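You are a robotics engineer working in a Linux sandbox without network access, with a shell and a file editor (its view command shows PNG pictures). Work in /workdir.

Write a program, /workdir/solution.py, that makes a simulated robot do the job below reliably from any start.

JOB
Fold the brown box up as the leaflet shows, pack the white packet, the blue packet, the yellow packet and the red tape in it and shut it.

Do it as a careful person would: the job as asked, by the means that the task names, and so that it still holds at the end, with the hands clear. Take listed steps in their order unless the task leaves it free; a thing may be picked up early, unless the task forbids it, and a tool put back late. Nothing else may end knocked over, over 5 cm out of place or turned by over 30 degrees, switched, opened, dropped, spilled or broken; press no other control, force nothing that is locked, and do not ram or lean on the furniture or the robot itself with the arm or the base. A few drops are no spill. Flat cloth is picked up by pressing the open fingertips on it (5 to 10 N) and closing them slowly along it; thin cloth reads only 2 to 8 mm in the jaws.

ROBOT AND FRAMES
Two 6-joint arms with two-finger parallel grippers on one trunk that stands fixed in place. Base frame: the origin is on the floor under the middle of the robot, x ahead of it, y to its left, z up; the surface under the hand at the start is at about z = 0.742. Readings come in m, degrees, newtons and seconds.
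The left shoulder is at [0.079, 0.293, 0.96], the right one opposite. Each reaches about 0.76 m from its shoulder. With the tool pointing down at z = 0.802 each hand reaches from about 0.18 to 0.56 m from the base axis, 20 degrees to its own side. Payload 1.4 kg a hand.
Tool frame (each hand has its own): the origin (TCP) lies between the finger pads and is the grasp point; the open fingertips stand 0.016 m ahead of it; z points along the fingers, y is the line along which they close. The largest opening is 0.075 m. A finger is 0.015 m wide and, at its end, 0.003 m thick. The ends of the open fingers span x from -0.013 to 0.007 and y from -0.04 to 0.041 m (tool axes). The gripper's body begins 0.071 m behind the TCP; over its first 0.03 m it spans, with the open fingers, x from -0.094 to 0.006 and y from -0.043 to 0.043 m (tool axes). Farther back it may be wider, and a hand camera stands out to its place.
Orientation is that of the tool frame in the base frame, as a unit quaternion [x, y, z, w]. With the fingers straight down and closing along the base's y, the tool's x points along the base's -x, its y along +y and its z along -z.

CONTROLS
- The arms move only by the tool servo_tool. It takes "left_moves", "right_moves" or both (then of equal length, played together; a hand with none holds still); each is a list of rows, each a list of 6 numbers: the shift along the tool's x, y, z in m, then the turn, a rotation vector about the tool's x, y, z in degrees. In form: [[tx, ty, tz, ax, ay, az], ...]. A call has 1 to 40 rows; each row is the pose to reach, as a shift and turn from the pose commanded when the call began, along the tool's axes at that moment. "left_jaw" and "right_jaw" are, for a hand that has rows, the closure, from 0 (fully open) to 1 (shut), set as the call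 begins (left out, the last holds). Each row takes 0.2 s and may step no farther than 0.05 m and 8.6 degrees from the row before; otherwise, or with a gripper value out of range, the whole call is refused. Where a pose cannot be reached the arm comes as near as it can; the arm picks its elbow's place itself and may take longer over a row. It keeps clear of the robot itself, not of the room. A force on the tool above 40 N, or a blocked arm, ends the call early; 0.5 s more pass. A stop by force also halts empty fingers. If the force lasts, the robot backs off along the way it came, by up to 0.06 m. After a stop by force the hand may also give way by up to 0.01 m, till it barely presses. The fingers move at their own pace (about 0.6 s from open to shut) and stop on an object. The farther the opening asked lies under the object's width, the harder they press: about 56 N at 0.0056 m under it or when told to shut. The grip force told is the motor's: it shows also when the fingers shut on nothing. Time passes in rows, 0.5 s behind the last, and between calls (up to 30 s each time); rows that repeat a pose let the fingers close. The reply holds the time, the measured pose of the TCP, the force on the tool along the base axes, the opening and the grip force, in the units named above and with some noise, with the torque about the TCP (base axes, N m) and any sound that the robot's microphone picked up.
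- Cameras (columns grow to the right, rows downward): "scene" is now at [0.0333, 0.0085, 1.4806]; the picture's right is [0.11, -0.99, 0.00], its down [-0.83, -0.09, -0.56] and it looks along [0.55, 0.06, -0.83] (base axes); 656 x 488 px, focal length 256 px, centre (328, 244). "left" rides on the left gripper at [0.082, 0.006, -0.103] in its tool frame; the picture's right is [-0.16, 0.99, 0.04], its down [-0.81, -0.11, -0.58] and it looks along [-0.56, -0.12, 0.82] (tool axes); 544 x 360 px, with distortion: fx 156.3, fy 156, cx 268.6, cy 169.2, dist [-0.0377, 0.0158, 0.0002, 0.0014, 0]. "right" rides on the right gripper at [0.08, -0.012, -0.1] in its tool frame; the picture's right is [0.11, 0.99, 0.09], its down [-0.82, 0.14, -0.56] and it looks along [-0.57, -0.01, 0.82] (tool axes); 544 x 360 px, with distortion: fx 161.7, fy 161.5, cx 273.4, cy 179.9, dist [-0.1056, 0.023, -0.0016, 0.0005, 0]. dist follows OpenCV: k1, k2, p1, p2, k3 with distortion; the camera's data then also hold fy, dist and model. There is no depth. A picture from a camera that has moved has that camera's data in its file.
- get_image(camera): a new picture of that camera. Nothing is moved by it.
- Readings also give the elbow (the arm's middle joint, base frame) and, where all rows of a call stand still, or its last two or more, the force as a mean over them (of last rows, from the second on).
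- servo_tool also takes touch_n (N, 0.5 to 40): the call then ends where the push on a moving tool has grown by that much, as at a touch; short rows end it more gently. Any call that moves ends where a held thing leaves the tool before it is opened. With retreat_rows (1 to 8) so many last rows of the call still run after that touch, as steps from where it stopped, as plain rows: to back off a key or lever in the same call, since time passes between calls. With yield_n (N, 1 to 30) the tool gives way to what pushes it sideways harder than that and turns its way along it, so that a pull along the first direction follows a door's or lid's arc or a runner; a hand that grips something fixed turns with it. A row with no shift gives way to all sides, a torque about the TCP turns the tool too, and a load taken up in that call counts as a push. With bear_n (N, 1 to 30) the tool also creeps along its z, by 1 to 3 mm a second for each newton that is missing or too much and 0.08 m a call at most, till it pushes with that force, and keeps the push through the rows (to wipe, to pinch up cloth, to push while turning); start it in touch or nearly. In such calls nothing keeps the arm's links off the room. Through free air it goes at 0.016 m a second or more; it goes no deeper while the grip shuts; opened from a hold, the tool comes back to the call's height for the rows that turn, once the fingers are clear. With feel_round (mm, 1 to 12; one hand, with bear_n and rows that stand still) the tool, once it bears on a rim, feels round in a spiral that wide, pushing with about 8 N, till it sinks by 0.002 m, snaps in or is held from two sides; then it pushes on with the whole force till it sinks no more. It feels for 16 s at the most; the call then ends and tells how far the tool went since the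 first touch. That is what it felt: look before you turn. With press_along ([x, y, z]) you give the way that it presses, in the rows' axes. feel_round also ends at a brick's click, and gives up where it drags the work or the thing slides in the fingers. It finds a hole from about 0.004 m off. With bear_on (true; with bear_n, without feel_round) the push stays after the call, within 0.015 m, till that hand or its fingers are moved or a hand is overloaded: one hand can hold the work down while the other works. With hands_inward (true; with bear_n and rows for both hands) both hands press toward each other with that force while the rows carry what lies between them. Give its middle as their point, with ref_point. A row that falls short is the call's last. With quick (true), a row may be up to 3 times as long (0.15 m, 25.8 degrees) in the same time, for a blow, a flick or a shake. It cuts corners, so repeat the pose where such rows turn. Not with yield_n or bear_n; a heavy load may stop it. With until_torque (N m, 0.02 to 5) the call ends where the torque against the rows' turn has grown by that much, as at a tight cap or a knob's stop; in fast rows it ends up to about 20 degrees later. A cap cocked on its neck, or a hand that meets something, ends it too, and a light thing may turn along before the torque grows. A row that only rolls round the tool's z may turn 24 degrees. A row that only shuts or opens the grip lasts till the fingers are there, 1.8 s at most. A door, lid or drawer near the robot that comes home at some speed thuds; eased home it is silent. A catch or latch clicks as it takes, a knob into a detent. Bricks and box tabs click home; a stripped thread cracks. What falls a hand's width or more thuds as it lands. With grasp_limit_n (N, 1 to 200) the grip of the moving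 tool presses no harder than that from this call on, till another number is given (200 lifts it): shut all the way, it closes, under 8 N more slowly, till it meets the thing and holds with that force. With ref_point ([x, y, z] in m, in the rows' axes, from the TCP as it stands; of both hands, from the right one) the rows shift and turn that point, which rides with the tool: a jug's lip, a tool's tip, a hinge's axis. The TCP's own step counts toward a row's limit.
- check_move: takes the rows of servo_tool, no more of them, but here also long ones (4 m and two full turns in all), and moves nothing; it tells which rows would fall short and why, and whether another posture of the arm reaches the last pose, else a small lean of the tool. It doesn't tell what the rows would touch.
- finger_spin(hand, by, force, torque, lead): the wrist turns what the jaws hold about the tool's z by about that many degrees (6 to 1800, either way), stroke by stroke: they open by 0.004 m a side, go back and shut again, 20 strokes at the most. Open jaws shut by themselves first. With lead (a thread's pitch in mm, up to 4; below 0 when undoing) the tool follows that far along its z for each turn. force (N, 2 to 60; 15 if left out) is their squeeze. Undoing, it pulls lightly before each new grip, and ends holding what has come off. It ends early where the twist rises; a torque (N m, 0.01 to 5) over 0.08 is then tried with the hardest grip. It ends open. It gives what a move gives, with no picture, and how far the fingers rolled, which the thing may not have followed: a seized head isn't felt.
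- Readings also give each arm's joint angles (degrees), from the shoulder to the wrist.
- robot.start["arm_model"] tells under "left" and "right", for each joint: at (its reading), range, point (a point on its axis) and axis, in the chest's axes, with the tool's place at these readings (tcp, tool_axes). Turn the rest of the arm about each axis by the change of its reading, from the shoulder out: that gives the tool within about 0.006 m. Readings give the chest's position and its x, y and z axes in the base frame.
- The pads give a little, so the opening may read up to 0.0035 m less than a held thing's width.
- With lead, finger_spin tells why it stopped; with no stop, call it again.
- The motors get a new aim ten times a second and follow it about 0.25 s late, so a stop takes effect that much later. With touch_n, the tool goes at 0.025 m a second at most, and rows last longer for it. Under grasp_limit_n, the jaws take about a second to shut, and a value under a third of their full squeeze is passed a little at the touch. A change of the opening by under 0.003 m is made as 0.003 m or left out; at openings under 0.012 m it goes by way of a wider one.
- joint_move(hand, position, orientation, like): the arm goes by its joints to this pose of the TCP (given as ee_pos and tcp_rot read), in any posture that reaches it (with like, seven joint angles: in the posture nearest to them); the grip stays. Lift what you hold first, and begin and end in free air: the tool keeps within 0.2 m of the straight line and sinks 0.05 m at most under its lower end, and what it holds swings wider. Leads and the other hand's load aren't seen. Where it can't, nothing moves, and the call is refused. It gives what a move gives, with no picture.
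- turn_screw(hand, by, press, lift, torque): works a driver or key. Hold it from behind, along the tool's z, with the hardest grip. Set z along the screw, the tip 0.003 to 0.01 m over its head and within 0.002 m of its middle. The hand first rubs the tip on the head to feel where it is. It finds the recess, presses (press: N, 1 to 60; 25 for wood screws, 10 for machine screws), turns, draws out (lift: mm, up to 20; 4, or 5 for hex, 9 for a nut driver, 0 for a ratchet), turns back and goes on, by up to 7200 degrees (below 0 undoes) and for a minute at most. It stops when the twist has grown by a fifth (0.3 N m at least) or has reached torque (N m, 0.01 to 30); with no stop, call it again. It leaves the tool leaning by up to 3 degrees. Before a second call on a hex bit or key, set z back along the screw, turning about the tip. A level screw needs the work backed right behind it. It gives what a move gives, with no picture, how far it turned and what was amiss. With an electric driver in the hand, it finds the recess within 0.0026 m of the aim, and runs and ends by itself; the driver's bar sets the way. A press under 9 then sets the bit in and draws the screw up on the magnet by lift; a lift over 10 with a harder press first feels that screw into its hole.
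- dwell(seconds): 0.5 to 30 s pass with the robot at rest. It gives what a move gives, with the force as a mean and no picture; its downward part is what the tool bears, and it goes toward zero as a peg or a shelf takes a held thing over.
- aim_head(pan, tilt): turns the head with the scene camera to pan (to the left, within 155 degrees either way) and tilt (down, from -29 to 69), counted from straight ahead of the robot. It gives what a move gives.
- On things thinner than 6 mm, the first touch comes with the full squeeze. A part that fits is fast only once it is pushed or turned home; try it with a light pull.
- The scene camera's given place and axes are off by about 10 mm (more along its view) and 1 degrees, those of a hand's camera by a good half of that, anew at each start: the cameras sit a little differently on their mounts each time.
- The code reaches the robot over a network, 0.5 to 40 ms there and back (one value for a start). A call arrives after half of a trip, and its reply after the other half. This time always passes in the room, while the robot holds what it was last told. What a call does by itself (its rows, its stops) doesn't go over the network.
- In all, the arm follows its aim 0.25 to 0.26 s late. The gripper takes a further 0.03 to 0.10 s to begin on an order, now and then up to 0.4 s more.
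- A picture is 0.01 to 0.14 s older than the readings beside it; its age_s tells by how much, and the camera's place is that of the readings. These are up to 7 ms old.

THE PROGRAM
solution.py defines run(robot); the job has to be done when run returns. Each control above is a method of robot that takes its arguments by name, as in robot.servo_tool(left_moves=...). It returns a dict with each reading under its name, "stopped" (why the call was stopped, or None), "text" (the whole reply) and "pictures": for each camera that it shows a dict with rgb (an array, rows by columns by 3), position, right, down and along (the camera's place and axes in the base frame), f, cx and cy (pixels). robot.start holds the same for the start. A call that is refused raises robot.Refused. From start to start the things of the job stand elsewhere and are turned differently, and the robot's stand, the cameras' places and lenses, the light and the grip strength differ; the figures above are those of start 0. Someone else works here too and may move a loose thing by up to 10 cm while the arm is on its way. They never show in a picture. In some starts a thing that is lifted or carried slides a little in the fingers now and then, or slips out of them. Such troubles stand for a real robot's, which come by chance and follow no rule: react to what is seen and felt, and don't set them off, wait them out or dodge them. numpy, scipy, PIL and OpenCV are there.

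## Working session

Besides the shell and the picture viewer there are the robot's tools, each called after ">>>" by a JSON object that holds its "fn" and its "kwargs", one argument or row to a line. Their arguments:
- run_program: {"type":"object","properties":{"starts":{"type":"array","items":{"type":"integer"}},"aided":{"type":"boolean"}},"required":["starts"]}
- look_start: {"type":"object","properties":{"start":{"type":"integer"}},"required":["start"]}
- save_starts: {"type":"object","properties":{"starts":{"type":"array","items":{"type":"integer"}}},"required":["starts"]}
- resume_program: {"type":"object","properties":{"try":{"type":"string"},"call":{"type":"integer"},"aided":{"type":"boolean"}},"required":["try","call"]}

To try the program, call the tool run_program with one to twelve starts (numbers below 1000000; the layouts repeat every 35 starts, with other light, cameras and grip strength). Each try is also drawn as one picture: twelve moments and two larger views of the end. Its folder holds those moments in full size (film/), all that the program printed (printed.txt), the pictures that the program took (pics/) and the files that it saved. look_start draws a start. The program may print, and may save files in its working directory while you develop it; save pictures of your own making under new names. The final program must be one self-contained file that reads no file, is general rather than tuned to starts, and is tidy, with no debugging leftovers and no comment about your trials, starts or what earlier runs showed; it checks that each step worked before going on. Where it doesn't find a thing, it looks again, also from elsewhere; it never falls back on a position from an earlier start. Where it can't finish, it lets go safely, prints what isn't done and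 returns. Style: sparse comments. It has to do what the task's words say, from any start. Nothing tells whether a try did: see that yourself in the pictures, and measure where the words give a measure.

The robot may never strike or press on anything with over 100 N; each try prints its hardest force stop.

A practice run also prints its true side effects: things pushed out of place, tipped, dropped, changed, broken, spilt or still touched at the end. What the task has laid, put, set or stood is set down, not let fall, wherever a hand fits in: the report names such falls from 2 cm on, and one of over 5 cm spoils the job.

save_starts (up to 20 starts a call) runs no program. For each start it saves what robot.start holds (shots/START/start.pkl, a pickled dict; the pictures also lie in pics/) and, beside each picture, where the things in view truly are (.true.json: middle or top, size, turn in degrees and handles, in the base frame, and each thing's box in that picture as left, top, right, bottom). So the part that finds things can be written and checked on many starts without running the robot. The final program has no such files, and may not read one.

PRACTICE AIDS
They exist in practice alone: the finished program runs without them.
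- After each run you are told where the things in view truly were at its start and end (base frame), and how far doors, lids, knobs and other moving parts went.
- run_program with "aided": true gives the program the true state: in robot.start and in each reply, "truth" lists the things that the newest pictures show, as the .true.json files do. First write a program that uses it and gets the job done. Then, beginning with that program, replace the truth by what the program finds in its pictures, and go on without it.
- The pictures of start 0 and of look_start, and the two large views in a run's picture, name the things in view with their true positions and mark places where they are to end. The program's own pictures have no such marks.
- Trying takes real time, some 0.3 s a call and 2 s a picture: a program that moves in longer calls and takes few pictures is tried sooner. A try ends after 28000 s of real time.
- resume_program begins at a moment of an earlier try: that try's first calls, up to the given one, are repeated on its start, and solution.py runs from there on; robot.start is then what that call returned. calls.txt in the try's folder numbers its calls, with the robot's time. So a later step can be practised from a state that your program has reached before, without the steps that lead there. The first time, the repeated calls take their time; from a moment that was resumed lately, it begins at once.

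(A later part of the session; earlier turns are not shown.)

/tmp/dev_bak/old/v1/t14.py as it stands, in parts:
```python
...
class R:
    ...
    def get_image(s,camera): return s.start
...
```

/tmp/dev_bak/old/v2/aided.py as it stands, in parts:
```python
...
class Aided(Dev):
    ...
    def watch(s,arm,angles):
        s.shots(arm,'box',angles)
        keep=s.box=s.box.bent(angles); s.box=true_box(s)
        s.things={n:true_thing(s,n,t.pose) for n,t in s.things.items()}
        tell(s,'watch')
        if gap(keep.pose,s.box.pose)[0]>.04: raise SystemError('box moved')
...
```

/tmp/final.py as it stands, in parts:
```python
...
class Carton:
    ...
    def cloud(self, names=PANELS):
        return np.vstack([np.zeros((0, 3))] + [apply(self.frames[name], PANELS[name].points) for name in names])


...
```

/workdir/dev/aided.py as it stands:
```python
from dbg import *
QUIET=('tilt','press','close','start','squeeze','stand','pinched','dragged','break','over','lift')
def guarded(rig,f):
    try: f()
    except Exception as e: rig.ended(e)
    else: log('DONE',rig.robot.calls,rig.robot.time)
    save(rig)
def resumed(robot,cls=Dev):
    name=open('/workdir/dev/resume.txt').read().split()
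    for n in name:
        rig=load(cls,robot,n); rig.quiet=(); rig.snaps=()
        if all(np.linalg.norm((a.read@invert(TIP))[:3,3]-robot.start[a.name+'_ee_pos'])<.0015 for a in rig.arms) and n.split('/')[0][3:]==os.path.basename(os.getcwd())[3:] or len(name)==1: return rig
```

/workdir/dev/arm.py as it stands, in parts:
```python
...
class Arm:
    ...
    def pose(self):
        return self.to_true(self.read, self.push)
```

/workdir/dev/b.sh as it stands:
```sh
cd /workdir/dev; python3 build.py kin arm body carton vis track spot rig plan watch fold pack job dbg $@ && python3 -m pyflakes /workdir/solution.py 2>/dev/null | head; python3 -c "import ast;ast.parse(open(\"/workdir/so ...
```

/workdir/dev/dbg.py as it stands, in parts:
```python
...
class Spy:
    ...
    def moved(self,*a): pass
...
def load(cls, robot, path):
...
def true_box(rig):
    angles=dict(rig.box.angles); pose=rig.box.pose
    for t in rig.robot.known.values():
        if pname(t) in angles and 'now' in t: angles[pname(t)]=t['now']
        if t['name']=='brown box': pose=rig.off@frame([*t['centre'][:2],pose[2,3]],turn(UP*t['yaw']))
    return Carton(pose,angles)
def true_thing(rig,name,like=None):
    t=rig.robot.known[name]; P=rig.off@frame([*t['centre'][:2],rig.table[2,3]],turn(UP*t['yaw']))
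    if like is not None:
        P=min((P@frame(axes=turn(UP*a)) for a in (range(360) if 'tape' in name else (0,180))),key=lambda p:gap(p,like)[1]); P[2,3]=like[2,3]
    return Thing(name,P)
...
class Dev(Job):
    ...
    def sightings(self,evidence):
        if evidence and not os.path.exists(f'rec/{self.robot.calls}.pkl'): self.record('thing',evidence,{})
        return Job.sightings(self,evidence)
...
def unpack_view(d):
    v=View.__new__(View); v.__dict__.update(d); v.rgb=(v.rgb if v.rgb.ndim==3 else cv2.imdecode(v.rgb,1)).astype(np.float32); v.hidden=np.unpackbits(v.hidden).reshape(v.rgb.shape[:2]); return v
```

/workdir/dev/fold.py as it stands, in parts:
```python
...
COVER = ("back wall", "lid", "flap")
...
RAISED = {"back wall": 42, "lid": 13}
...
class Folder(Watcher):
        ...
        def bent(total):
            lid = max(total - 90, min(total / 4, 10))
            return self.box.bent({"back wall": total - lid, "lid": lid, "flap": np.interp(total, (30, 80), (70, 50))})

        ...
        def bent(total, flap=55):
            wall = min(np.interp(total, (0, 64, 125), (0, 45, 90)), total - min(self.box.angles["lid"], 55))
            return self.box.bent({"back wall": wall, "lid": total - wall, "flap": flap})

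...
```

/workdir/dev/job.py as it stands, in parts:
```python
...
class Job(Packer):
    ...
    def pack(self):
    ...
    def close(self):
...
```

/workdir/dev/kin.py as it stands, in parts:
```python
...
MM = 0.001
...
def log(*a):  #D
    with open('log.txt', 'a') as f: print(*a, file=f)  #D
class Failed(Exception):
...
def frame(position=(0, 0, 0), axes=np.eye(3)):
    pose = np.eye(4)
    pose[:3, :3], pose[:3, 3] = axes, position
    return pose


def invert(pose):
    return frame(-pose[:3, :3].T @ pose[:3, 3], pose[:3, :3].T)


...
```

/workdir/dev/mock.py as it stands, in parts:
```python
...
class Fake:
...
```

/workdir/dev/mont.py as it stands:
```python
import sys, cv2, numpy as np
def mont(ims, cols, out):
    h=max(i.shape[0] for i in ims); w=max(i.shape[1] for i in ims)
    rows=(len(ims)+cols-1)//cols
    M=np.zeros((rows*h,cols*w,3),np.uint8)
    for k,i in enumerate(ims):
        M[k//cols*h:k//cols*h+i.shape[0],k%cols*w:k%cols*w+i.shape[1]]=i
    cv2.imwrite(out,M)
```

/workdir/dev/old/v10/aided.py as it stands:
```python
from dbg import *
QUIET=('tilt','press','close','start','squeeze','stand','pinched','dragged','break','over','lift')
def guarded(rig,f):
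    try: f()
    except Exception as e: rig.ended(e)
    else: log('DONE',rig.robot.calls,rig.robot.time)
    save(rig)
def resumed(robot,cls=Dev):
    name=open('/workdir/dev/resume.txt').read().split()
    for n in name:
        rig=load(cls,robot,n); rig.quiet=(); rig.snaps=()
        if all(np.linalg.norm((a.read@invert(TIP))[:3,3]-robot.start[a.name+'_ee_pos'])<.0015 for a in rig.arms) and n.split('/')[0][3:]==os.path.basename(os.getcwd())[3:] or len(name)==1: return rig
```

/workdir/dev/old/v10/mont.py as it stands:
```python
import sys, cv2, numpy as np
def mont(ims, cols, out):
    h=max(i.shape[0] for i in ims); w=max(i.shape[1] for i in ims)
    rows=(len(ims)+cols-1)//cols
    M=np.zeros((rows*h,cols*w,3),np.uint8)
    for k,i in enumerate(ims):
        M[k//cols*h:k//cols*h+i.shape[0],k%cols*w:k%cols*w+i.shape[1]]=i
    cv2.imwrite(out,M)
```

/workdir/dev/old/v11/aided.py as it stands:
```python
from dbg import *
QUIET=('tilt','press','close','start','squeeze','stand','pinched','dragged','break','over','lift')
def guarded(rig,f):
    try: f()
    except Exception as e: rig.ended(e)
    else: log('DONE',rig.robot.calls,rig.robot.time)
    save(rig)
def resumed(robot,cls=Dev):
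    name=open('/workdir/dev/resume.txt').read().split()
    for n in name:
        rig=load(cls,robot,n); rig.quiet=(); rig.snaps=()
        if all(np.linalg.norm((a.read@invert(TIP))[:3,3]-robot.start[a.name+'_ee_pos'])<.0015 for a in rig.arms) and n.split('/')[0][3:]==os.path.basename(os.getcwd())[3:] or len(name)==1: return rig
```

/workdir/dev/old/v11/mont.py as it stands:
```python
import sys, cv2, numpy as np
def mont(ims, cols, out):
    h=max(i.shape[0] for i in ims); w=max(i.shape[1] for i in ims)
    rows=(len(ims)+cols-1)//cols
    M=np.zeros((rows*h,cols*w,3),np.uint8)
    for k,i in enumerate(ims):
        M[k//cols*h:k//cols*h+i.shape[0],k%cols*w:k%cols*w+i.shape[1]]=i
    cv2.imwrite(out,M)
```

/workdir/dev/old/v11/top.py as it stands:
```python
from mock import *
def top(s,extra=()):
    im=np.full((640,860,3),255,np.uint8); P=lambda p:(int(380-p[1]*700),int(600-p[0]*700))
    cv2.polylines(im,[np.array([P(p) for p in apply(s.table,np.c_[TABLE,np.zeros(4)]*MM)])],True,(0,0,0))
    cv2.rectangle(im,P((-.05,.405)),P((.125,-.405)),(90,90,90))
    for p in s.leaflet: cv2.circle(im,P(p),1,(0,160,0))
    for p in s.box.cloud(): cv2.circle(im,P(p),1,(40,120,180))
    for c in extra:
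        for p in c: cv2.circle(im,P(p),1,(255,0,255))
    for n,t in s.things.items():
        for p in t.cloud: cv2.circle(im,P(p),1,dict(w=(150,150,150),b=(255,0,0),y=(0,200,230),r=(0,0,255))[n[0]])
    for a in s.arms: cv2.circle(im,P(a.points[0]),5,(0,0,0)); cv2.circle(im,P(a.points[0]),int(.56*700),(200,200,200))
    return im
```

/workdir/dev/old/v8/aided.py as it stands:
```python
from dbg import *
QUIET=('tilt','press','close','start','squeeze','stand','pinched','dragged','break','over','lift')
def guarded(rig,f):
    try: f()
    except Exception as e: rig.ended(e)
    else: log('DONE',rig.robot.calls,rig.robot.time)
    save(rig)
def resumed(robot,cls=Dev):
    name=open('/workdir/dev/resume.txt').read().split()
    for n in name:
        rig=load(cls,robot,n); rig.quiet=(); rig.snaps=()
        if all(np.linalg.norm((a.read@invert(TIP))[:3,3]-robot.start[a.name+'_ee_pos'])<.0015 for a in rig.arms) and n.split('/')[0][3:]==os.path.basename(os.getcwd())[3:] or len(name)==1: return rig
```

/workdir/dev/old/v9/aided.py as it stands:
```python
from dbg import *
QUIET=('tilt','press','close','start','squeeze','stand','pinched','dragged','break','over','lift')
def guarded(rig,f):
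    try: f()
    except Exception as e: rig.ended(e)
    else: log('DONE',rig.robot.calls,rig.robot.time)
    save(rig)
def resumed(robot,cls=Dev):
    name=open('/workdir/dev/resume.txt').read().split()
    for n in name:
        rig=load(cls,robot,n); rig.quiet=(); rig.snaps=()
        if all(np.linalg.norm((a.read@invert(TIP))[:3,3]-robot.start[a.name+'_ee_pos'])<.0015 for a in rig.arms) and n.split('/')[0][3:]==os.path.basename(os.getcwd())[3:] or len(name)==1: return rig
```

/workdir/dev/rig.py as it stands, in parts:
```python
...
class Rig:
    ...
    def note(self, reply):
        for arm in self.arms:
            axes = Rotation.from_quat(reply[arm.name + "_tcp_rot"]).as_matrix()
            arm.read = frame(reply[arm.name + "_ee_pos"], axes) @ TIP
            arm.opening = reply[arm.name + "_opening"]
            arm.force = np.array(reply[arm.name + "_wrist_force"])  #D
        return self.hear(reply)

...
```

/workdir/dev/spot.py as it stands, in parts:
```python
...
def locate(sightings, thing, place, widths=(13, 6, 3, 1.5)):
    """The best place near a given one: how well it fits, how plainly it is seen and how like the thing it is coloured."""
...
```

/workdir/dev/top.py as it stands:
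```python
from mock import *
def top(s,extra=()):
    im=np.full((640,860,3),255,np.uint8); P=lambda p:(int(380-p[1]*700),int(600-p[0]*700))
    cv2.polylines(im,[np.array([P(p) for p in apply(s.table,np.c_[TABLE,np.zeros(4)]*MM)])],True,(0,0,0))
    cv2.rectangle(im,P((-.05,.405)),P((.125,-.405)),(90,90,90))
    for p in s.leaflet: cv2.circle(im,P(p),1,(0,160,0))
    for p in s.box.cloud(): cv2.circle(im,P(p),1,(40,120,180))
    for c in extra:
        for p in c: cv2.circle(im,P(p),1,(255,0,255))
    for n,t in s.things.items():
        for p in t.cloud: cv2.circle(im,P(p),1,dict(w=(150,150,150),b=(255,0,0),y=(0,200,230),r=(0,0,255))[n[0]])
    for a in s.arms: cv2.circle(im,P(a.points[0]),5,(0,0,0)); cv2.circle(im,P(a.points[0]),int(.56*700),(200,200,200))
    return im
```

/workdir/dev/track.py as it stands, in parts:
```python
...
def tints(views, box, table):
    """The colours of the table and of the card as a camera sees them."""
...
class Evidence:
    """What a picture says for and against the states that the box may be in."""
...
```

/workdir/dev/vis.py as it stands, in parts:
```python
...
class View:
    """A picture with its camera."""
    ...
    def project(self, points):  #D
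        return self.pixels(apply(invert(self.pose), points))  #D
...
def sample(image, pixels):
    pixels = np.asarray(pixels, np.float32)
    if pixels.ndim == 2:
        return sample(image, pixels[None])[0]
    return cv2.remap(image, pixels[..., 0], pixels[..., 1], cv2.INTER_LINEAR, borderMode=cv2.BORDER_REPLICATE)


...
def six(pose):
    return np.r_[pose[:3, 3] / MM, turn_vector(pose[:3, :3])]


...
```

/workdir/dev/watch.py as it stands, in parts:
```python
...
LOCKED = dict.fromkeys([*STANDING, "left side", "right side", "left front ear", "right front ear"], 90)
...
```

>>> {"fn": "run_program", "kwargs": {
  "starts": [786,803],
  "aided": true
}}

```text
start 786: the program ran to its end; ended at 79 s after 39 calls; force stops 0; side effects: none; picture: runs/132_start786/film.png
truly, at the start (base frame, m): brown box middle [0.315, -0.138, 0.736], turned 146.0 degrees; white packet middle [0.426, 0.205, 0.746], turned -108.0 degrees; brown box inside top [0.314, -0.14, 0.738], turned 146.0 degrees; blue packet middle [0.469, 0.127, 0.745], turned -112.0 degrees; yellow packet middle [0.369, 0.112, 0.745], turned 29.0 degrees; red tape middle [0.547, 0.008, 0.744], turned 51.0 degrees; brown box front wall middle [0.384, -0.037, 0.736], turned to -0.0 degrees (shut 90.0, open 0.0); brown box wall top middle [0.4, -0.014, 0.736], turned to -0.0 degrees (shut 90.0, open 0.0); brown box right side middle [0.218, -0.072, 0.736], turned to 0.0 degrees (shut 90.0, open 0.0); brown box right front ear middle [0.287, 0.029, 0.736], turned to -0.0 degrees (shut 90.0, open 0.0); brown box inner wall middle [0.416, 0.01, 0.736], turned to 0.0 degrees (shut 90.0, open 0.0); brown box left side middle [0.411, -0.204, 0.736], turned to 0.0 degrees (shut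 90.0, open 0.0); brown box left front ear middle [0.48, -0.103, 0.736], turned to -0.0 degrees (shut 90.0, open 0.0); large buffing wheel middle [0.475, 0.294, 0.742], turned -151.0 degrees; brown box back wall middle [0.246, -0.239, 0.736], turned to -0.0 degrees (shut 90.0, open 0.0); brown box right back ear middle [0.149, -0.173, 0.736], turned to 0.0 degrees (shut 90.0, open 0.0)
truly, at the end (base frame, m): brown box middle [0.315, -0.138, 0.736], turned 146.0 degrees; white packet middle [0.426, 0.205, 0.746], turned -108.0 degrees; brown box inside top [0.314, -0.14, 0.738], turned 146.0 degrees; blue packet middle [0.469, 0.127, 0.745], turned -112.0 degrees; yellow packet middle [0.369, 0.112, 0.745], turned 29.0 degrees; red tape middle [0.547, 0.008, 0.744], turned 51.0 degrees; brown box lid flap middle [0.116, -0.429, 0.736], turned to 0.0 degrees (shut 90.0, open 0.0); brown box left lid wing middle [0.266, -0.399, 0.736], turned to 0.0 degrees (shut 90.0, open 0.0); brown box lid middle [0.18, -0.336, 0.736], turned to 0.0 degrees (shut 90.0, open 0.0); brown box left back ear middle [0.343, -0.305, 0.736], turned to 0.0 degrees (shut 90.0, open 0.0); medium buffing wheel middle [0.418, 0.386, 0.742], turned -97.0 degrees; brown box back wall middle [0.246, -0.239, 0.736], turned to -0.0 degrees (shut 90.0, open 0.0); box leaflet middle [0.516, -0.335, 0.868], turned -128.0 degrees
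truly, parts that move: brown box front wall turns from 90 (shut) to 0 (open) degrees: -0 at the start, -0 to -0 on the way, -0 at the end; brown box wall top turns from 90 (shut) to 0 (open) degrees: -0 at the start, -0 to -0 on the way, -0 at the end; brown box right side turns from 90 (shut) to 0 (open) degrees: 0 at the start, 0 to 0 on the way, 0 at the end; brown box right front ear turns from 90 (shut) to 0 (open) degrees: -0 at the start, -0 to -0 on the way, -0 at the end; brown box inner wall turns from 90 (shut) to 0 (open) degrees: 0 at the start, 0 to 0 on the way, 0 at the end; brown box left side turns from 90 (shut) to 0 (open) degrees: 0 at the start, 0 to 0 on the way, 0 at the end; brown box left front ear turns from 90 (shut) to 0 (open) degrees: -0 at the start, -0 to -0 on the way, -0 at the end; brown box back wall turns from 90 (shut) to 0 (open) degrees: -0 at the start, -0 to -0 on the way, -0 at the end

start 803: the program ran to its end; ended at 79 s after 39 calls; force stops 0; side effects: none; picture: runs/132_start803/film.png
truly, at the start (base frame, m): brown box middle [0.337, -0.055, 0.748], turned 137.0 degrees; white packet middle [0.511, 0.249, 0.757], turned 27.0 degrees; brown box inside top [0.336, -0.056, 0.749], turned 137.0 degrees; blue packet middle [0.705, -0.054, 0.757], turned -91.0 degrees; yellow packet middle [0.588, -0.039, 0.756], turned -139.0 degrees; red tape middle [0.555, 0.074, 0.756], turned 147.0 degrees; brown box back wall middle [0.253, -0.144, 0.748], turned to -0.0 degrees (shut 90.0, open 0.0); brown box left back ear middle [0.339, -0.224, 0.748], turned to 0.0 degrees (shut 90.0, open 0.0); brown box left side middle [0.422, -0.135, 0.748], turned to 0.0 degrees (shut 90.0, open 0.0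); brown box right front ear middle [0.335, 0.115, 0.748], turned to -0.0 degrees (shut 90.0, open 0.0); brown box right back ear middle [0.168, -0.064, 0.748], turned to 0.0 degrees (shut 90.0, open 0.0); brown box right side middle [0.251, 0.025, 0.748], turned to -0.0 degrees (shut 90.0, open 0.0); brown box lid middle [0.173, -0.23, 0.748], turned to 0.0 degrees (shut 90.0, open 0.0); brown box front wall middle [0.42, 0.035, 0.748], turned to -0.0 degrees (shut 90.0, open 0.0); brown box left lid wing middle [0.249, -0.305, 0.748], turned to 0.0 degrees (shut 90.0, open 0.0); brown box wall top middle [0.44, 0.056, 0.748], turned to -0.0 degrees (shut 90.0, open 0.0)
truly, at the end (base frame, m): brown box middle [0.337, -0.055, 0.748], turned 137.0 degrees; white packet middle [0.511, 0.249, 0.757], turned 27.0 degrees; brown box inside top [0.336, -0.056, 0.749], turned 137.0 degrees; blue packet middle [0.705, -0.054, 0.757], turned -91.0 degrees; yellow packet middle [0.588, -0.039, 0.756], turned -139.0 degrees; red tape middle [0.555, 0.074, 0.756], turned 147.0 degrees; brown box left lid wing middle [0.249, -0.305, 0.748], turned to 0.0 degrees (shut 90.0, open 0.0); brown box lid flap middle [0.097, -0.312, 0.748], turned to 0.0 degrees (shut 90.0, open 0.0); medium buffing wheel middle [0.456, 0.418, 0.753], turned -125.0 degrees; brown box lid middle [0.173, -0.23, 0.748], turned to 0.0 degrees (shut 90.0, open 0.0); brown box left back ear middle [0.339, -0.224, 0.748], turned to 0.0 degrees (shut 90.0, open 0.0); battery cell middle [-0.112, -0.696, 0.785], turned 50.0 degrees; battery cell middle [-0.145, -0.667, 0.785], turned 50.0 degrees
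truly, parts that move: brown box back wall turns from 90 (shut) to 0 (open) degrees: -0 at the start, -0 to -0 on the way, -0 at the end; brown box left back ear turns from 90 (shut) to 0 (open) degrees: 0 at the start, 0 to 0 on the way, 0 at the end; brown box left side turns from 90 (shut) to 0 (open) degrees: 0 at the start, 0 to 0 on the way, 0 at the end; brown box right front ear turns from 90 (shut) to 0 (open) degrees: -0 at the start, -0 to -0 on the way, -0 at the end; brown box right back ear turns from 90 (shut) to 0 (open) degrees: 0 at the start, 0 to 0 on the way, 0 at the end; brown box right side turns from 90 (shut) to 0 (open) degrees: -0 at the start, -0 to -0 on the way, -0 at the end; brown box lid turns from 90 (shut) to 0 (open) degrees: 0 at the start, 0 to 0 on the way, 0 at the end; brown box front wall turns from 90 (shut) to 0 (open) degrees: -0 at the start, -0 to -0 on the way, -0 at the end
```

```bash
cd /workdir/dev; cat > x10.py <<'E'
from aided import *
class Few(Dev):
    def act(s,*a,**k):
        if s.most<=0: raise Failed('enough')
        Dev.act(s,*a,**k); s.most-=1
def run(robot):
    name,most,what,*more=open('/workdir/dev/resume.txt').read().split()
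    s=load(Few,robot,name); s.quiet=(); s.snaps={'on':'left','slid':'left'}; s.most=int(most); s.clicks=2
    s.note(robot.start)
    for a in s.arms: a.aim=a.read; a.push=np.zeros(6); a.goal=a.pose
    s.robot.get_image(camera='scene')
    s.box=true_box(s); s.things={n:true_thing(s,n) for n in s.things}
    s.box=s.box.bent({**LOCKED,**RAISED,'flap':55,'left back ear':88,'right back ear':90,'left wing':96,'right wing':96})
    s.watch({n:s.box.angles[n] for n in COVER},still=True)
    if more: s.things['yellow packet']=s.things['yellow packet'].moved(frame([float(more[0]),float(more[1]),0]-s.things['yellow packet'].pose[:3,3]*[1,1,0]))
    log({n[0]:six(t.pose)[[0,1,5]] for n,t in s.things.items()})
    guarded(s,getattr(s,what))
E
bash b.sh aided x10; echo "132_start786/cal 3 pack 0.255 -0.11" > resume.txt; cat ../runs/132_start786/log.txt ../runs/132_start803/log.txt | cut -c1-200
```

```text
table [160.4 -73.9 742.    0.    0.  -39. ] [337.  21.   0.   0.   0.   0.]
  travel lacks -0.1 46 2 right [1.4 2. ]
table [163.7 -59.7 733.9   0.    0.  -38.3] [350.5   1.5   0.    0.    0.    0. ]
survey 14 [0.3 1.2 1.  1.2 1.2 0.6 0.5 0.7 0.8 0.6 1.3 1.5 2.  0.2] [ 311.8 -140.9  735.4] [  0.    0.  145.7]
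table [214.3  20.4 742.    0.    0.  -39.5] [376.1  -0.6   0.    0.    0.   -1. ]
  travel lacks 0.3 16 2 right [5.5 1.4]
  travel lacks 0.3 23 2 right [1.4 4.9]
table [204.    8.3 745.    0.    0.  -41.1] [366.   -1.8   0.    0.    0.    0.7]
survey 12 [0.6 0.7 0.6 0.4 0.6 0.6 0.8 0.7 0.6 0.8 0.6 0.6] [335.8 -52.6 746.5] [  0.    0.  136.9]
```

>>> {"fn": "resume_program", "kwargs": {
  "try": "131_start786",
  "call": 728,
  "aided": true
}}

```text
start 786: the program ran to its end; ended at 1750 s after 40 calls; force stops 1, the hardest at 40 N; side effects: none; picture: runs/133_start786/film.png
truly, at the start (base frame, m): brown box middle [0.315, -0.138, 0.736], turned 146.0 degrees; white packet middle [0.426, 0.205, 0.746], turned -108.0 degrees; brown box inside top [0.314, -0.14, 0.738], turned 146.0 degrees; blue packet middle [0.469, 0.127, 0.745], turned -112.0 degrees; yellow packet middle [0.369, 0.112, 0.745], turned 29.0 degrees; red tape middle [0.547, 0.008, 0.744], turned 51.0 degrees; brown box front wall middle [0.384, -0.037, 0.736], turned to -0.0 degrees (shut 90.0, open 0.0); brown box wall top middle [0.4, -0.014, 0.736], turned to -0.0 degrees (shut 90.0, open 0.0); brown box right side middle [0.218, -0.072, 0.736], turned to 0.0 degrees (shut 90.0, open 0.0); brown box right front ear middle [0.287, 0.029, 0.736], turned to -0.0 degrees (shut 90.0, open 0.0); brown box inner wall middle [0.416, 0.01, 0.736], turned to 0.0 degrees (shut 90.0, open 0.0); brown box left side middle [0.411, -0.204, 0.736], turned to 0.0 degrees (shut 90.0, open 0.0); brown box left front ear middle [0.48, -0.103, 0.736], turned to -0.0 degrees (shut 90.0, open 0.0); large buffing wheel middle [0.475, 0.294, 0.742], turned -151.0 degrees; brown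 box back wall middle [0.246, -0.239, 0.736], turned to -0.0 degrees (shut 90.0, open 0.0); brown box right back ear middle [0.149, -0.173, 0.736], turned to 0.0 degrees (shut 90.0, open 0.0)
truly, at the end (base frame, m): brown box middle [0.425, 0.066, 0.736], turned 143.0 degrees; white packet middle [0.472, 0.071, 0.749], turned -126.0 degrees; brown box inside top [0.424, 0.065, 0.738], turned 143.0 degrees; blue packet middle [0.571, -0.036, 0.745], turned 165.0 degrees; yellow packet middle [0.181, -0.143, 0.745], turned -129.0 degrees; red tape middle [0.372, 0.053, 0.747], turned 173.0 degrees; box leaflet middle [0.516, -0.335, 0.868], turned -128.0 degrees; brown box lid flap middle [0.268, -0.143, 0.919], turned to 54.5 degrees (shut 90.0, open 0.0); brown box left lid wing middle [0.379, -0.136, 0.85], turned to 95.8 degrees (shut 90.0, open 0.0); medium buffing wheel middle [0.418, 0.386, 0.742], turned -97.0 degrees; brown box lid middle [0.304, -0.095, 0.833], turned to 7.8 degrees (shut 90.0, open 0.0); large buffing wheel middle [0.475, 0.294, 0.742], turned -151.0 degrees
truly, parts that move: brown box front wall turns from 90 (shut) to 0 (open) degrees: -0 at the start, -0.1 to 90.6 on the way, 89.5 at the end; brown box wall top turns from 90 (shut) to 0 (open) degrees: -0 at the start, -0.8 to 97.8 on the way, 94.1 at the end; brown box right side turns from 90 (shut) to 0 (open) degrees: 0 at the start, 0 to 145.8 on the way, 90.1 at the end; brown box right front ear turns from 90 (shut) to 0 (open) degrees: -0 at the start, -21.9 to 152.2 on the way, 89.6 at the end; brown box inner wall turns from 90 (shut) to 0 (open) degrees: 0 at the start, -0.3 to 107.6 on the way, 85.1 at the end; brown box left side turns from 90 (shut) to 0 (open)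 degrees: 0 at the start, 0 to 145.8 on the way, 89.7 at the end; brown box left front ear turns from 90 (shut) to 0 (open) degrees: -0 at the start, -21.9 to 152.5 on the way, 89.6 at the end; brown box back wall turns from 90 (shut) to 0 (open) degrees: -0 at the start, -0.2 to 90.5 on the way, 37.7 at the end
```

```bash
cd /workdir/dev; cat ../runs/133_start786/log.txt | cut -c1-220; ls ../runs/133_start786/rec ../runs/133_start786/st | tr '\n' ' '; grep -n "class View" -A48 vis.py
```

```text
  41 see1 0.72 bw=38 lid=12 flap=40/55!
  41 spot y False fit 0.07 shown 1.1 col -0.32 [0. 0. 0.]
{'w': array([ 489.7,   61.6, -111.6]), 'b': array([640.2, -73.8, 169.7]), 'y': array([ 255. , -110. , -129.3]), 'r': array([ 398. ,   18. , -172.6])}
  42 spot y False fit 0.23 shown 0.0 col 0.00 [-76.   37.5   0. ]
45 slide blue packet r(35,0,0)0.1
  52 on: r -221,39,21 e0,4,-2 F5,2,5 | box449,46/157 B=643,-69,745/170 LBe=90 Ls=90 Lw=96 R=401,19,747/-173 W=493,62,749/-112 Y=181,-143,745/-129 bw=40 fw=90 in=85 lid=8 top=94
  54 slid: r -134,31,24 e-2,6,0 F-4,-4,2 | box425,66/143 B=571,-36,745/165 LBe=89 Lw=97 R=372,53,747/173 RBe=92 RFe=90 W=472,71,749/-126 bw=38
  57 see2 0.69 moved30,-9/-14
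  57 spot w True fit 0.78 shown 2.7 col 1.02 [-7.8 -7.7  1.9]
  travel lacks 0.3 20 2 right [6.8 1.9]
  travel lacks 0.4 16 2 right [1.9 7.4]
  census 22 {'yellow packet'}
END 79 Failed('not found: the yellow packet') {} [('guarded', 2576), ('pack', 2396)]
../runs/133_start786/rec: 41.pkl 42.pkl 45.pkl 57.pkl 59.pkl 61.pkl 64.pkl 66.pkl 68.pkl 71.pkl 74.pkl 76.pkl 79.pkl  ../runs/133_start786/st: 45.pkl 79.pkl 6:class View:
7-    """A picture with its camera."""
8-
9-    def __init__(self, picture):
10-        self.rgb = np.asarray(picture["rgb"], np.float32)
11-        self.focal = np.array([picture["f"], picture.get("fy", picture["f"])])
12-        self.centre = np.array([picture["cx"], picture["cy"]]) - 0.5
13-        self.dist = np.array(picture.get("dist", np.zeros(5)), float)
14-        u, _, v = np.linalg.svd(np.stack([picture["right"], picture["down"], picture["along"]], 1))
15-        self.given = self.pose = frame(picture["position"], u @ v)
16-        self.arm = self.angles = None
17-        self.hidden = np.zeros(self.rgb.shape[:2], np.uint8)
18-
19-    @property
20-    def camera(self):
21-        return self.arm.name if self.arm else "scene"
22-
23-    @property
24-    def shrink(self):
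25-        return 2 if self.arm else 1
26-
27-    def placed(self, head, play=0):
28-        """The camera's true pose."""
29-        arm = self.arm
30-        if arm is None:
31-            return self.given @ head
32-        return arm.base(self.angles) @ arm.forward(self.angles + arm.offsets + play) @ arm.bracket @ arm.mount
33-
34-    def hide(self, body, margin=5):
35-        """Masks a convex body, given in the camera's frame."""
36-        ahead = body[np.hypot(body[:, 0], body[:, 1]) < 3 * body[:, 2]]
37-        if len(ahead) > 2:
38-            hull = cv2.convexHull(self.pixels(ahead).astype(np.int32))
39-            cv2.fillConvexPoly(self.hidden, hull, 1)
40-            cv2.polylines(self.hidden, [hull], True, 1, margin * (3 if self.arm else 1))
41-
42-    def pixels(self, local):
43-        depth = np.maximum(local[..., 2], 1e-3)
44-        if not self.dist.any():
45-            return np.float32(self.centre) + np.float32(self.focal) * local[..., :2] / depth[..., None]
46-        x, y = local[..., 0] / depth, local[..., 1] / depth
47-        k1, k2, p1, p2, k3 = self.dist
48-        r = np.minimum(x * x + y * y, 9)
49-        scale = 1 + r * (k1 + r * (k2 + r * k3))
50-        return self.centre + self.focal * np.stack([x * scale + 2 * p1 * x * y + p2 * (r + 2 * x * x),
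51-                                                    y * scale + 2 * p2 * x * y + p1 * (r + 2 * y * y)], -1)
52-
53-    def project(self, points):  #D
54-        return self.pixels(apply(invert(self.pose), points))  #D
```

```bash
cd /workdir/dev; export OMP_NUM_THREADS=1; cat > t18.py <<'E'
from dbg import *
from mont import mont
R='133_start786'; ims=[]; S=[]
for k in (45,59,61,64,66,68,71,74,76,79):
    r=pickle.load(open(f'/workdir/runs/{R}/rec/{k}.pkl','rb')); s=load(Dev,None,f'{R}/{k}')
    v=unpack_view(r['views'][0]); v.arm={'left':s.left,'right':s.right}.get(v.arm)
    g=Job.sightings(s,[Evidence(v,s.table,s.tints[v.camera])]); S+=g*(k>45)
    t=s.things['yellow packet']; place=six(invert(s.table)@t.pose)[[0,1,5]]*[MM,MM,1]
    f=locate(g,t,place); a=locate(S or g,t,place)
    print(k,v.camera,six(t.pose)[[0,1,5]],'fit %.2f shown %.2f col %.2f'%(f.fit,f.shown,f.colour),'| all %.2f %.2f %.2f'%(a.fit,a.shown,a.colour))
    im=v.rgb[...,::-1].astype(np.uint8).copy(); im[v.hidden>0]=im[v.hidden>0]//2+np.uint8([70,0,70])
    for p in v.project(t.cloud[::9]): cv2.circle(im,tuple(np.clip(p,-999,999).astype(int)),0,(0,0,255))
    if k in (45,59,61,64,66,68): ims.append(im[-360:,:544])
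mont(ims,3,'../view/a.png')
E
rm -f ../view/a.png; python3 t18.py
```

```text
45 right [ 179.4 -147.2 -129.7] fit 1.33 shown 2.29 col 0.85 | all 1.33 2.29 0.85
59 scene [ 179.4 -147.2 -129.7] fit 0.07 shown 1.11 col -0.33 | all 0.07 1.11 -0.33
61 right [ 179.4 -147.2 -129.7] fit 0.28 shown 2.84 col -0.51 | all 0.17 3.89 -0.48
64 right [ 179.4 -147.2 -129.7] fit 0.00 shown 0.00 col 0.00 | all 0.17 3.89 -0.48
66 right [ 179.4 -147.2 -129.7] fit 0.00 shown 0.00 col 0.00 | all 0.17 3.89 -0.48
68 right [ 179.4 -147.2 -129.7] fit 0.41 shown 0.19 col 0.00 | all 0.15 3.89 -0.48
71 right [ 179.4 -147.2 -129.7] fit 0.00 shown 0.00 col 0.00 | all 0.15 3.89 -0.48
74 right [ 179.4 -147.2 -129.7] fit 0.00 shown 0.00 col 0.00 | all 0.15 3.89 -0.48
76 right [ 179.4 -147.2 -129.7] fit 0.52 shown 0.19 col 0.00 | all 0.16 3.89 -0.48
79 right [ 179.4 -147.2 -129.7] fit 0.00 shown 0.00 col 0.00 | all 0.16 3.89 -0.48
```

View /workdir/view/a.png

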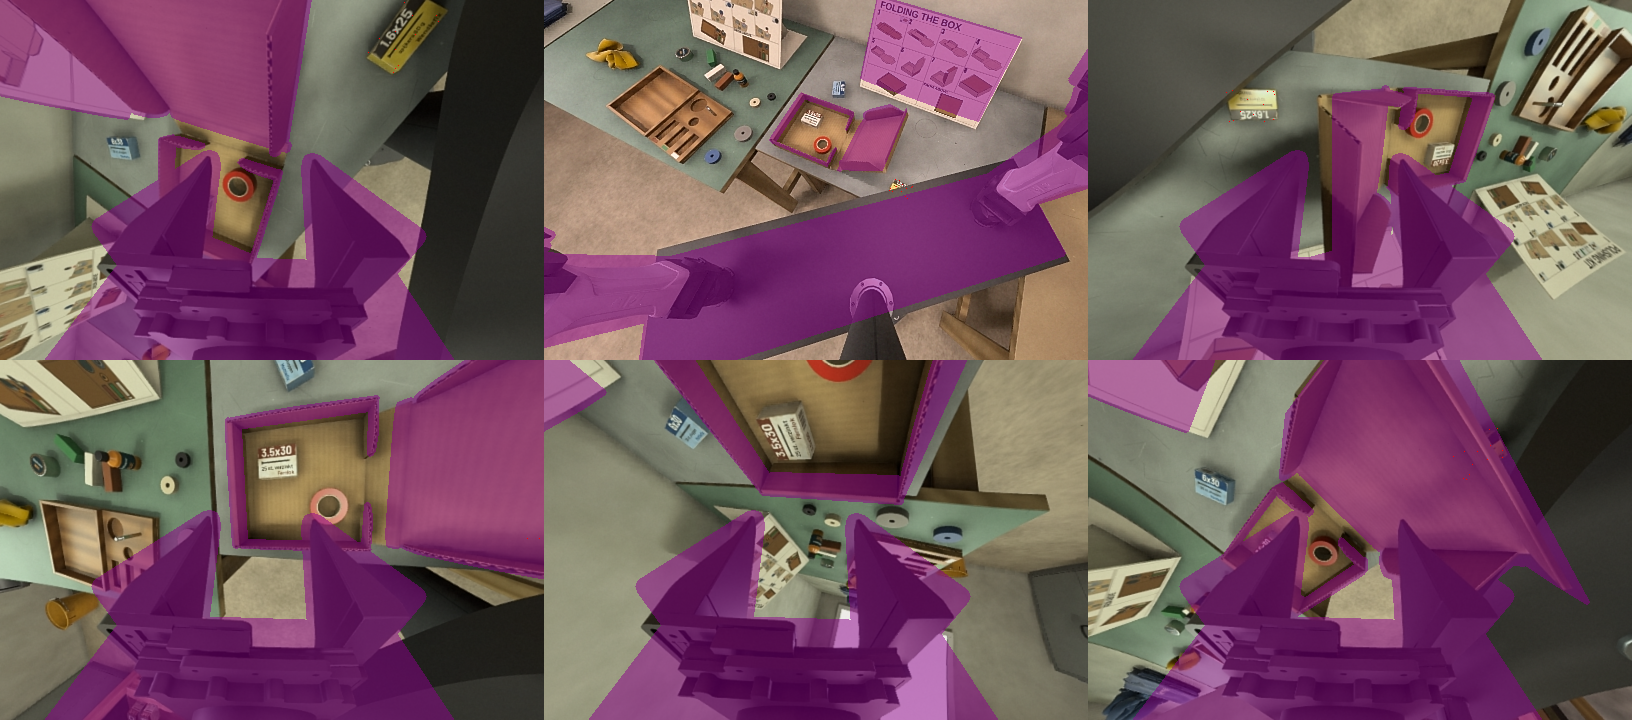

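```bash
cd /workdir/dev; export OMP_NUM_THREADS=1; grep -n "def from_trunk" -A12 body.py; grep -n "TRUNK\|PLATE" *.py | grep -v "^t[0-9]\|^x" | head; cat > t19.py <<'E'
from dbg import *
out=[]
for n in range(0,35,3):
    st=pickle.load(open(f'/workdir/shots/{n}/start.pkl','rb')); v=View(st['pictures']['scene']); row=[]
    for y in (-0.14,0.14):
        xs=np.arange(0.09,0.19,0.001); c=sample(v.rgb,v.project(np.c_[xs,0*xs+y,0*xs+0.893])).sum(-1); row.append(round(xs[np.argmax(np.abs(c[3:]-c[:-3]))+1]*1000))
    out.append(row)
print(out)
E
python3 t19.py; cat > t17.py <<'E'
from top import *
import sys
n=sys.argv[1]; d='/tmp/mock/x'+n.replace('/','_')
os.makedirs(d,exist_ok=True); os.chdir(d); open('log.txt','w')
s=load(Mock,None,n); s.robot=Fake(None); s.stop=None; s.width=0
t=time.time()
try: s.pack(); s.close()
except Exception as e: print('FAIL',repr(e))
print(n,time.time()-t); print(open('log.txt').read())
E
timeout 300 python3 t17.py 133_start786/45; cat /tmp/mock/x133_start786_45/log.txt
```

```text
60:    def from_trunk(self):
61-        points = np.vstack([self.corners, self.balls[10:]])[:, None]
62-        away = np.linalg.norm(points - np.clip(points, TRUNK[:, 0], TRUNK[:, 1]), axis=2).min(1)
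63-        return np.min(away - np.r_[np.zeros(len(self.corners)), self.RADII[10:]])
64-
65-    def from_arm(self, other):
66-        return min(self.distance(other.corners), other.distance(self.corners),
67-                   self.distance(other.balls) - 0.04, other.distance(self.balls) - 0.04)
body.py:14:TRUNK = np.array([[[-0.1, -0.43, 0.79], [0.152, 0.43, 0.862]], [[-0.1, -0.06, 0.86], [0.06, 0.06, 1.6]]] +
body.py:62:        away = np.linalg.norm(points - np.clip(points, TRUNK[:, 0], TRUNK[:, 1]), axis=2).min(1)
rig.py:8:PLATE = corners((-0.06, 0.125), (-0.405, 0.405), [0.893])
rig.py:49:        view.hide(apply(invert(view.pose), PLATE))
[[164, 178], [158, 156], [143, 146], [168, 165], [154, 168], [170, 178], [160, 185], [176, 175], [166, 184], [160, 167], [182, 186], [156, 155]]
1 slide blue packet r(35,0,0)0.1
  course [413.3  -2.1 157.7] []
2 drag  l(0,0,0,90)1.0 [413.3  -2.1 157.7]
3 carry blue packet slots l()0.6 l(180,34,34)0.5
```

```bash
cd /workdir/dev; echo "132_start803/cal 2 pack" > resume.txt; grep -h -A4 " slide " ../runs/1[0-2][0-9]_start*/log.txt | grep " slide \| on: \| slid: \|SETBACK" | sed -E 's/ (box|L[BF]e|R[BF]e|[LR][sw]|bw|fw|in|lid|top|flap)[=0-9-][^ ]*//g' | cut -c1-130 | head -70
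```

```text
811 slide white packet l(45,90,0)1.0
  817 on: l -222,-134,23 e-1,-1,0 F0,1,4 |
  818 slid: l -136,-159,24 e-1,0,2 F-4,1,3 | W=615,96,754/-81
764 slide yellow packet l(35,0,0)1.0
  770 on: l -283,-254,23 e1,-1,-0 F5,-2,7 |
  771 slid: l -197,-229,24 e-0,0,1 F-4,1,3 | Y=606,250,743/-156
764 slide white packet l(35,0,0)1.0
  770 on: l -208,-141,24 e1,0,-0 F1,-0,4 |
  771 slid: l -123,-169,26 e1,0,1 F-3,1,4 | W=548,173,753/-162
884 slide yellow packet l(55,-90,0)0.8
  888 on: l -261,-150,20 e1,1,-1 F-1,0,4 |
  889 slid: l -175,-176,21 e0,-0,-0 F-2,1,4 | Y=674,100,743/1
771 slide blue packet l(35,0,0)1.0
  777 on: l -204,-177,22 e1,-0,-2 F-1,-0,5 | Y=443,26,750/86
  778 slid: l -118,-152,23 e1,-0,-0 F-3,-1,3 | B=563,147,748/-37
685 slide yellow packet l(45,0,0)1.0
  692 on: l -268,-222,23 e0,2,-1 F-0,-0,4 | Y=716,179,757/52
  693 slid: l -182,-195,24 e0,0,-0 F-2,-1,4 | Y=637,161,757/52
762 slide red tape r(35,-90,0)1.0
  768 on: r -230,-134,12 e1,-1,0 F0,1,-0 |
  769 slid: r -192,-106,14 e-3,-2,3 F-2,-3,-0 | R=623,-41,749/-12
757 slide white packet l(45,90,0)1.0
  764 on: l -223,-123,23 e-0,0,1 F0,-0,6 | Y=506,-10,756/86
  765 slid: l -136,-150,25 e1,0,2 F-3,2,4 | W=622,92,754/-81
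770 slide white packet l(35,0,0)1.0
  775 on: l -147,-144,26 e-1,1,1 F-0,0,4 | W=623,92,754/-81
  776 slid: l -62,-171,27 e-2,2,2 F-3,2,4 | W=539,123,754/-80
750 slide red tape r(35,-90,0)0.0
  756 on: r 6,630,13 e-2,2,2 F1,0,2 | B=353,41,748/165 R=228,-542,744/-68
  757 slid: r 41,633,14 e0,0,0 F1,-0,-1 | R=194,-536,744/-68
700 slide blue packet l(62,90,0)0.4
  706 on: l -314,15,24 e-2,-0,2 F-1,-0,4 | Y=453,75,759/73
  707 slid: l -214,-2,1 e10,0,-21 F-5,0,2 | B=702,-53,757/-91 R=375,97,759/84 W=421,15,760/70 Y=444,83,759/71
712 slide blue packet l(62,90,0)1.0
  718 on: l -323,11,23 e-0,0,1 F1,0,4 |
  719 slid: l -223,-5,2 e11,-0,-20 F-5,1,0 | B=701,-52,757/-91 R=371,102,759/83 W=415,19,760/69 Y=440,86,759/70
724 slide blue packet l(55,90,0)1.0
  730 on: l -313,8,23 e-1,-0,1 F2,-0,4 | Y=440,87,759/70
  731 slid: l -210,-6,1 e12,-1,-21 F-4,1,1 |
737 slide blue packet l(55,90,0)1.0
  744 on: l -311,10,23 e0,0,1 F-6,-0,3 |
  745 slid: l -211,-6,1 e12,-1,-21 F-4,2,2 |
750 slide blue packet l(55,90,0)1.0
  756 on: l -312,9,22 e-1,-1,0 F1,-0,4 |
  757 slid: l -210,-5,1 e12,-1,-21 F-4,1,2 |
762 slide blue packet l(55,90,0)1.0
  769 on: l -311,11,22 e-1,1,0 F-1,-0,4 |
  770 slid: l -210,-6,1 e12,-1,-21 F-5,0,1 |
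775 slide blue packet l(55,90,0)1.0
  781 on: l -311,9,22 e0,-0,0 F2,-0,5 |
  782 slid: l -211,-6,1 e11,-2,-21 F-5,0,2 |
787 slide blue packet l(55,90,0)1.0
  794 on: l -311,8,22 e-1,-1,0 F-1,-0,3 |
  795 slid: l -209,-6,1 e13,-1,-21 F-2,-0,1 |
800 slide blue packet l(62,90,0)1.0
  807 on: l -328,7,24 e-1,1,2 F-5,-1,2 |
  808 slid: l -227,-8,1 e11,-1,-21 F-4,1,0 | B=699,-51,757/-91 W=414,19,760/69 Y=439,87,759/70
813 slide blue packet l(55,90,0)0.8
  819 on: l -309,8,22 e-0,-2,-0 F-0,-0,5 |
  820 slid: l -208,-5,1 e12,-1,-21 F-4,1,1 |
825 slide blue packet l(55,90,0)0.7
  829 on: l -297,10,1 e11,-0,-21 F0,-1,4 |
  830 slid: l -206,-5,1 e12,-1,-21 F-3,1,2 |
835 slide blue packet l(62,90,0)1.0
  841 on: l -325,2,22 e-0,-2,-0 F3,-1,5 |
  842 slid: l -224,-9,1 e11,-0,-21 F-4,1,0 | B=698,-50,757/-91 R=370,103,759/82 W=413,20,760/69
848 slide blue packet l(55,90,0)0.9
  854 on: l -310,8,22 e-0,-0,0 F-0,0,4 |
  855 slid: l -209,-7,1 e11,-1,-21 F-3,1,1 |
860 slide blue packet l(62,90,0)1.0
```

>>> {"fn": "resume_program", "kwargs": {
  "try": "131_start803",
  "call": 804,
  "aided": true
}}

```text
start 803: the program ran to its end; ended at 1835 s after 22 calls; force stops 0; side effects: kit tape on the floor; kit tape was dropped, not set down; picture: runs/134_start803/film.png
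truly, at the start (base frame, m): brown box middle [0.337, -0.055, 0.748], turned 137.0 degrees; white packet middle [0.511, 0.249, 0.757], turned 27.0 degrees; brown box inside top [0.336, -0.056, 0.749], turned 137.0 degrees; blue packet middle [0.705, -0.054, 0.757], turned -91.0 degrees; yellow packet middle [0.588, -0.039, 0.756], turned -139.0 degrees; red tape middle [0.555, 0.074, 0.756], turned 147.0 degrees; brown box back wall middle [0.253, -0.144, 0.748], turned to -0.0 degrees (shut 90.0, open 0.0); brown box left back ear middle [0.339, -0.224, 0.748], turned to 0.0 degrees (shut 90.0, open 0.0); brown box left side middle [0.422, -0.135, 0.748], turned to 0.0 degrees (shut 90.0, open 0.0); brown box right front ear middle [0.335, 0.115, 0.748], turned to -0.0 degrees (shut 90.0, open 0.0); brown box right back ear middle [0.168, -0.064, 0.748], turned to 0.0 degrees (shut 90.0, open 0.0); brown box right side middle [0.251, 0.025, 0.748], turned to -0.0 degrees (shut 90.0, open 0.0); brown box lid middle [0.173, -0.23, 0.748], turned to 0.0 degrees (shut 90.0, open 0.0); brown box front wall middle [0.42, 0.035, 0.748], turned to -0.0 degrees (shut 90.0, open 0.0); brown box left lid wing middle [0.249, -0.305, 0.748], turned to 0.0 degrees (shut 90.0, open 0.0); brown box wall top middle [0.44, 0.056, 0.748], turned to -0.0 degrees (shut 90.0, open 0.0)
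truly, at the end (base frame, m): brown box middle [0.432, 0.066, 0.748], turned 162.0 degrees; white packet middle [0.456, 0.013, 0.76], turned -17.0 degrees; brown box inside top [0.432, 0.064, 0.749], turned 162.0 degrees; blue packet middle [0.702, -0.053, 0.757], turned -91.0 degrees; yellow packet middle [0.588, -0.039, 0.756], turned -139.0 degrees; brown box lid flap middle [0.353, -0.178, 0.934], turned to 56.9 degrees (shut 90.0, open 0.0); box leaflet middle [0.553, -0.299, 0.879], turned -130.0 degrees; brown box lid middle [0.371, -0.123, 0.847], turned to 7.3 degrees (shut 90.0, open 0.0); brown box left lid wing middle [0.455, -0.138, 0.863], turned to 96.8 degrees (shut 90.0, open 0.0); brown box right lid wing middle [0.294, -0.085, 0.863], turned to 94.6 degrees (shut 90.0, open 0.0); medium buffing wheel middle [0.456, 0.418, 0.753], turned -125.0 degrees; brown box back wall middle [0.396, -0.045, 0.764], turned to 39.6 degrees (shut 90.0, open 0.0); brown box left back ear middle [0.463, -0.044, 0.773], turned to 86.2 degrees (shut 90.0, open 0.0); large buffing wheel middle [0.529, 0.358, 0.753], turned -140.0 degrees
truly, parts that move: brown box back wall turns from 90 (shut) to 0 (open) degrees: -0 at the start, -0.2 to 90.5 on the way, 39.6 at the end; brown box left back ear turns from 90 (shut) to 0 (open) degrees: 0 at the start, -26.1 to 146.2 on the way, 86.2 at the end; brown box left side turns from 90 (shut) to 0 (open) degrees: 0 at the start, 0 to 147.2 on the way, 89.7 at the end; brown box right front ear turns from 90 (shut) to 0 (open) degrees: -0 at the start, -26.7 to 154.2 on the way, 89.6 at the end; brown box right back ear turns from 90 (shut) to 0 (open) degrees: 0 at the start, -27.1 to 156.9 on the way, 91.9 at the end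; brown box right side turns from 90 (shut) to 0 (open) degrees: -0 at the start, -0 to 147.5 on the way, 90 at the end; brown box lid turns from 90 (shut) to 0 (open) degrees: 0 at the start, -3.6 to 20.6 on the way, 7.3 at the end; brown box front wall turns from 90 (shut) to 0 (open) degrees: -0 at the start, -0.4 to 90.6 on the way, 89.5 at the end
```

```bash
cd /workdir/dev; cat ../runs/134_start803/log.txt | cut -c1-200; ls ../runs/134_start803/pics | head -4; grep -l "slide blue packet l(55,90,0)1.0" ../runs/1[0-2][0-9]_start*/log.txt; for d in ../runs/*_start*; do n=${d##*start}; r=${d%%_start*}; r=${r##*/}; if [ $((n%35)) = 33 ] && [ $r -ge 100 ] 2>/dev/null; then echo $d $(cat $d/printed.txt | head -1 | cut -c1-80) $(grep -c " slide " $d/log.txt 2>/dev/null); fi; done
```

```text
  41 see1 0.77 bw=38 lid=9 flap=54/57
{'w': array([455.4,  15.3, -16.7]), 'b': array([700.8, -51.3, -91.1]), 'y': array([ 586.8,  -37. , -139.1]), 'r': array([-498.6, 1835.1,   99.9])}
  travel lacks 0.4 25 4 left [2.7 1.9]
  travel lacks 0.4 14 2 left [1.9 7.9]
  census 20 {'red tape'}
END 61 Failed('not found: the red tape') {} [('guarded', 2576), ('pack', 2396)]
867_scene.json
867_scene.png
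868_scene.json
868_scene.png
../runs/107_start523/log.txt
../runs/120_start628/log.txt
../runs/103_start243 Not done: find the box, fold its walls, fold its lid, pack it, shut it (it found 0
../runs/106_start278 Not done: find the box, fold its walls, fold its lid, pack it, shut it (the box' 0
../runs/107_start523 Not done: pack it, shut it (the things don't get into the box). 25
../runs/108_start523 Traceback (most recent call last):
../runs/109_start523 5
../runs/112_start558 4
../runs/119_start628 2
../runs/120_start628 4
../runs/131_start803 Not done: pack it, shut it (no hand gets at the blue packet).
../runs/132_start803 0
../runs/134_start803 0
```

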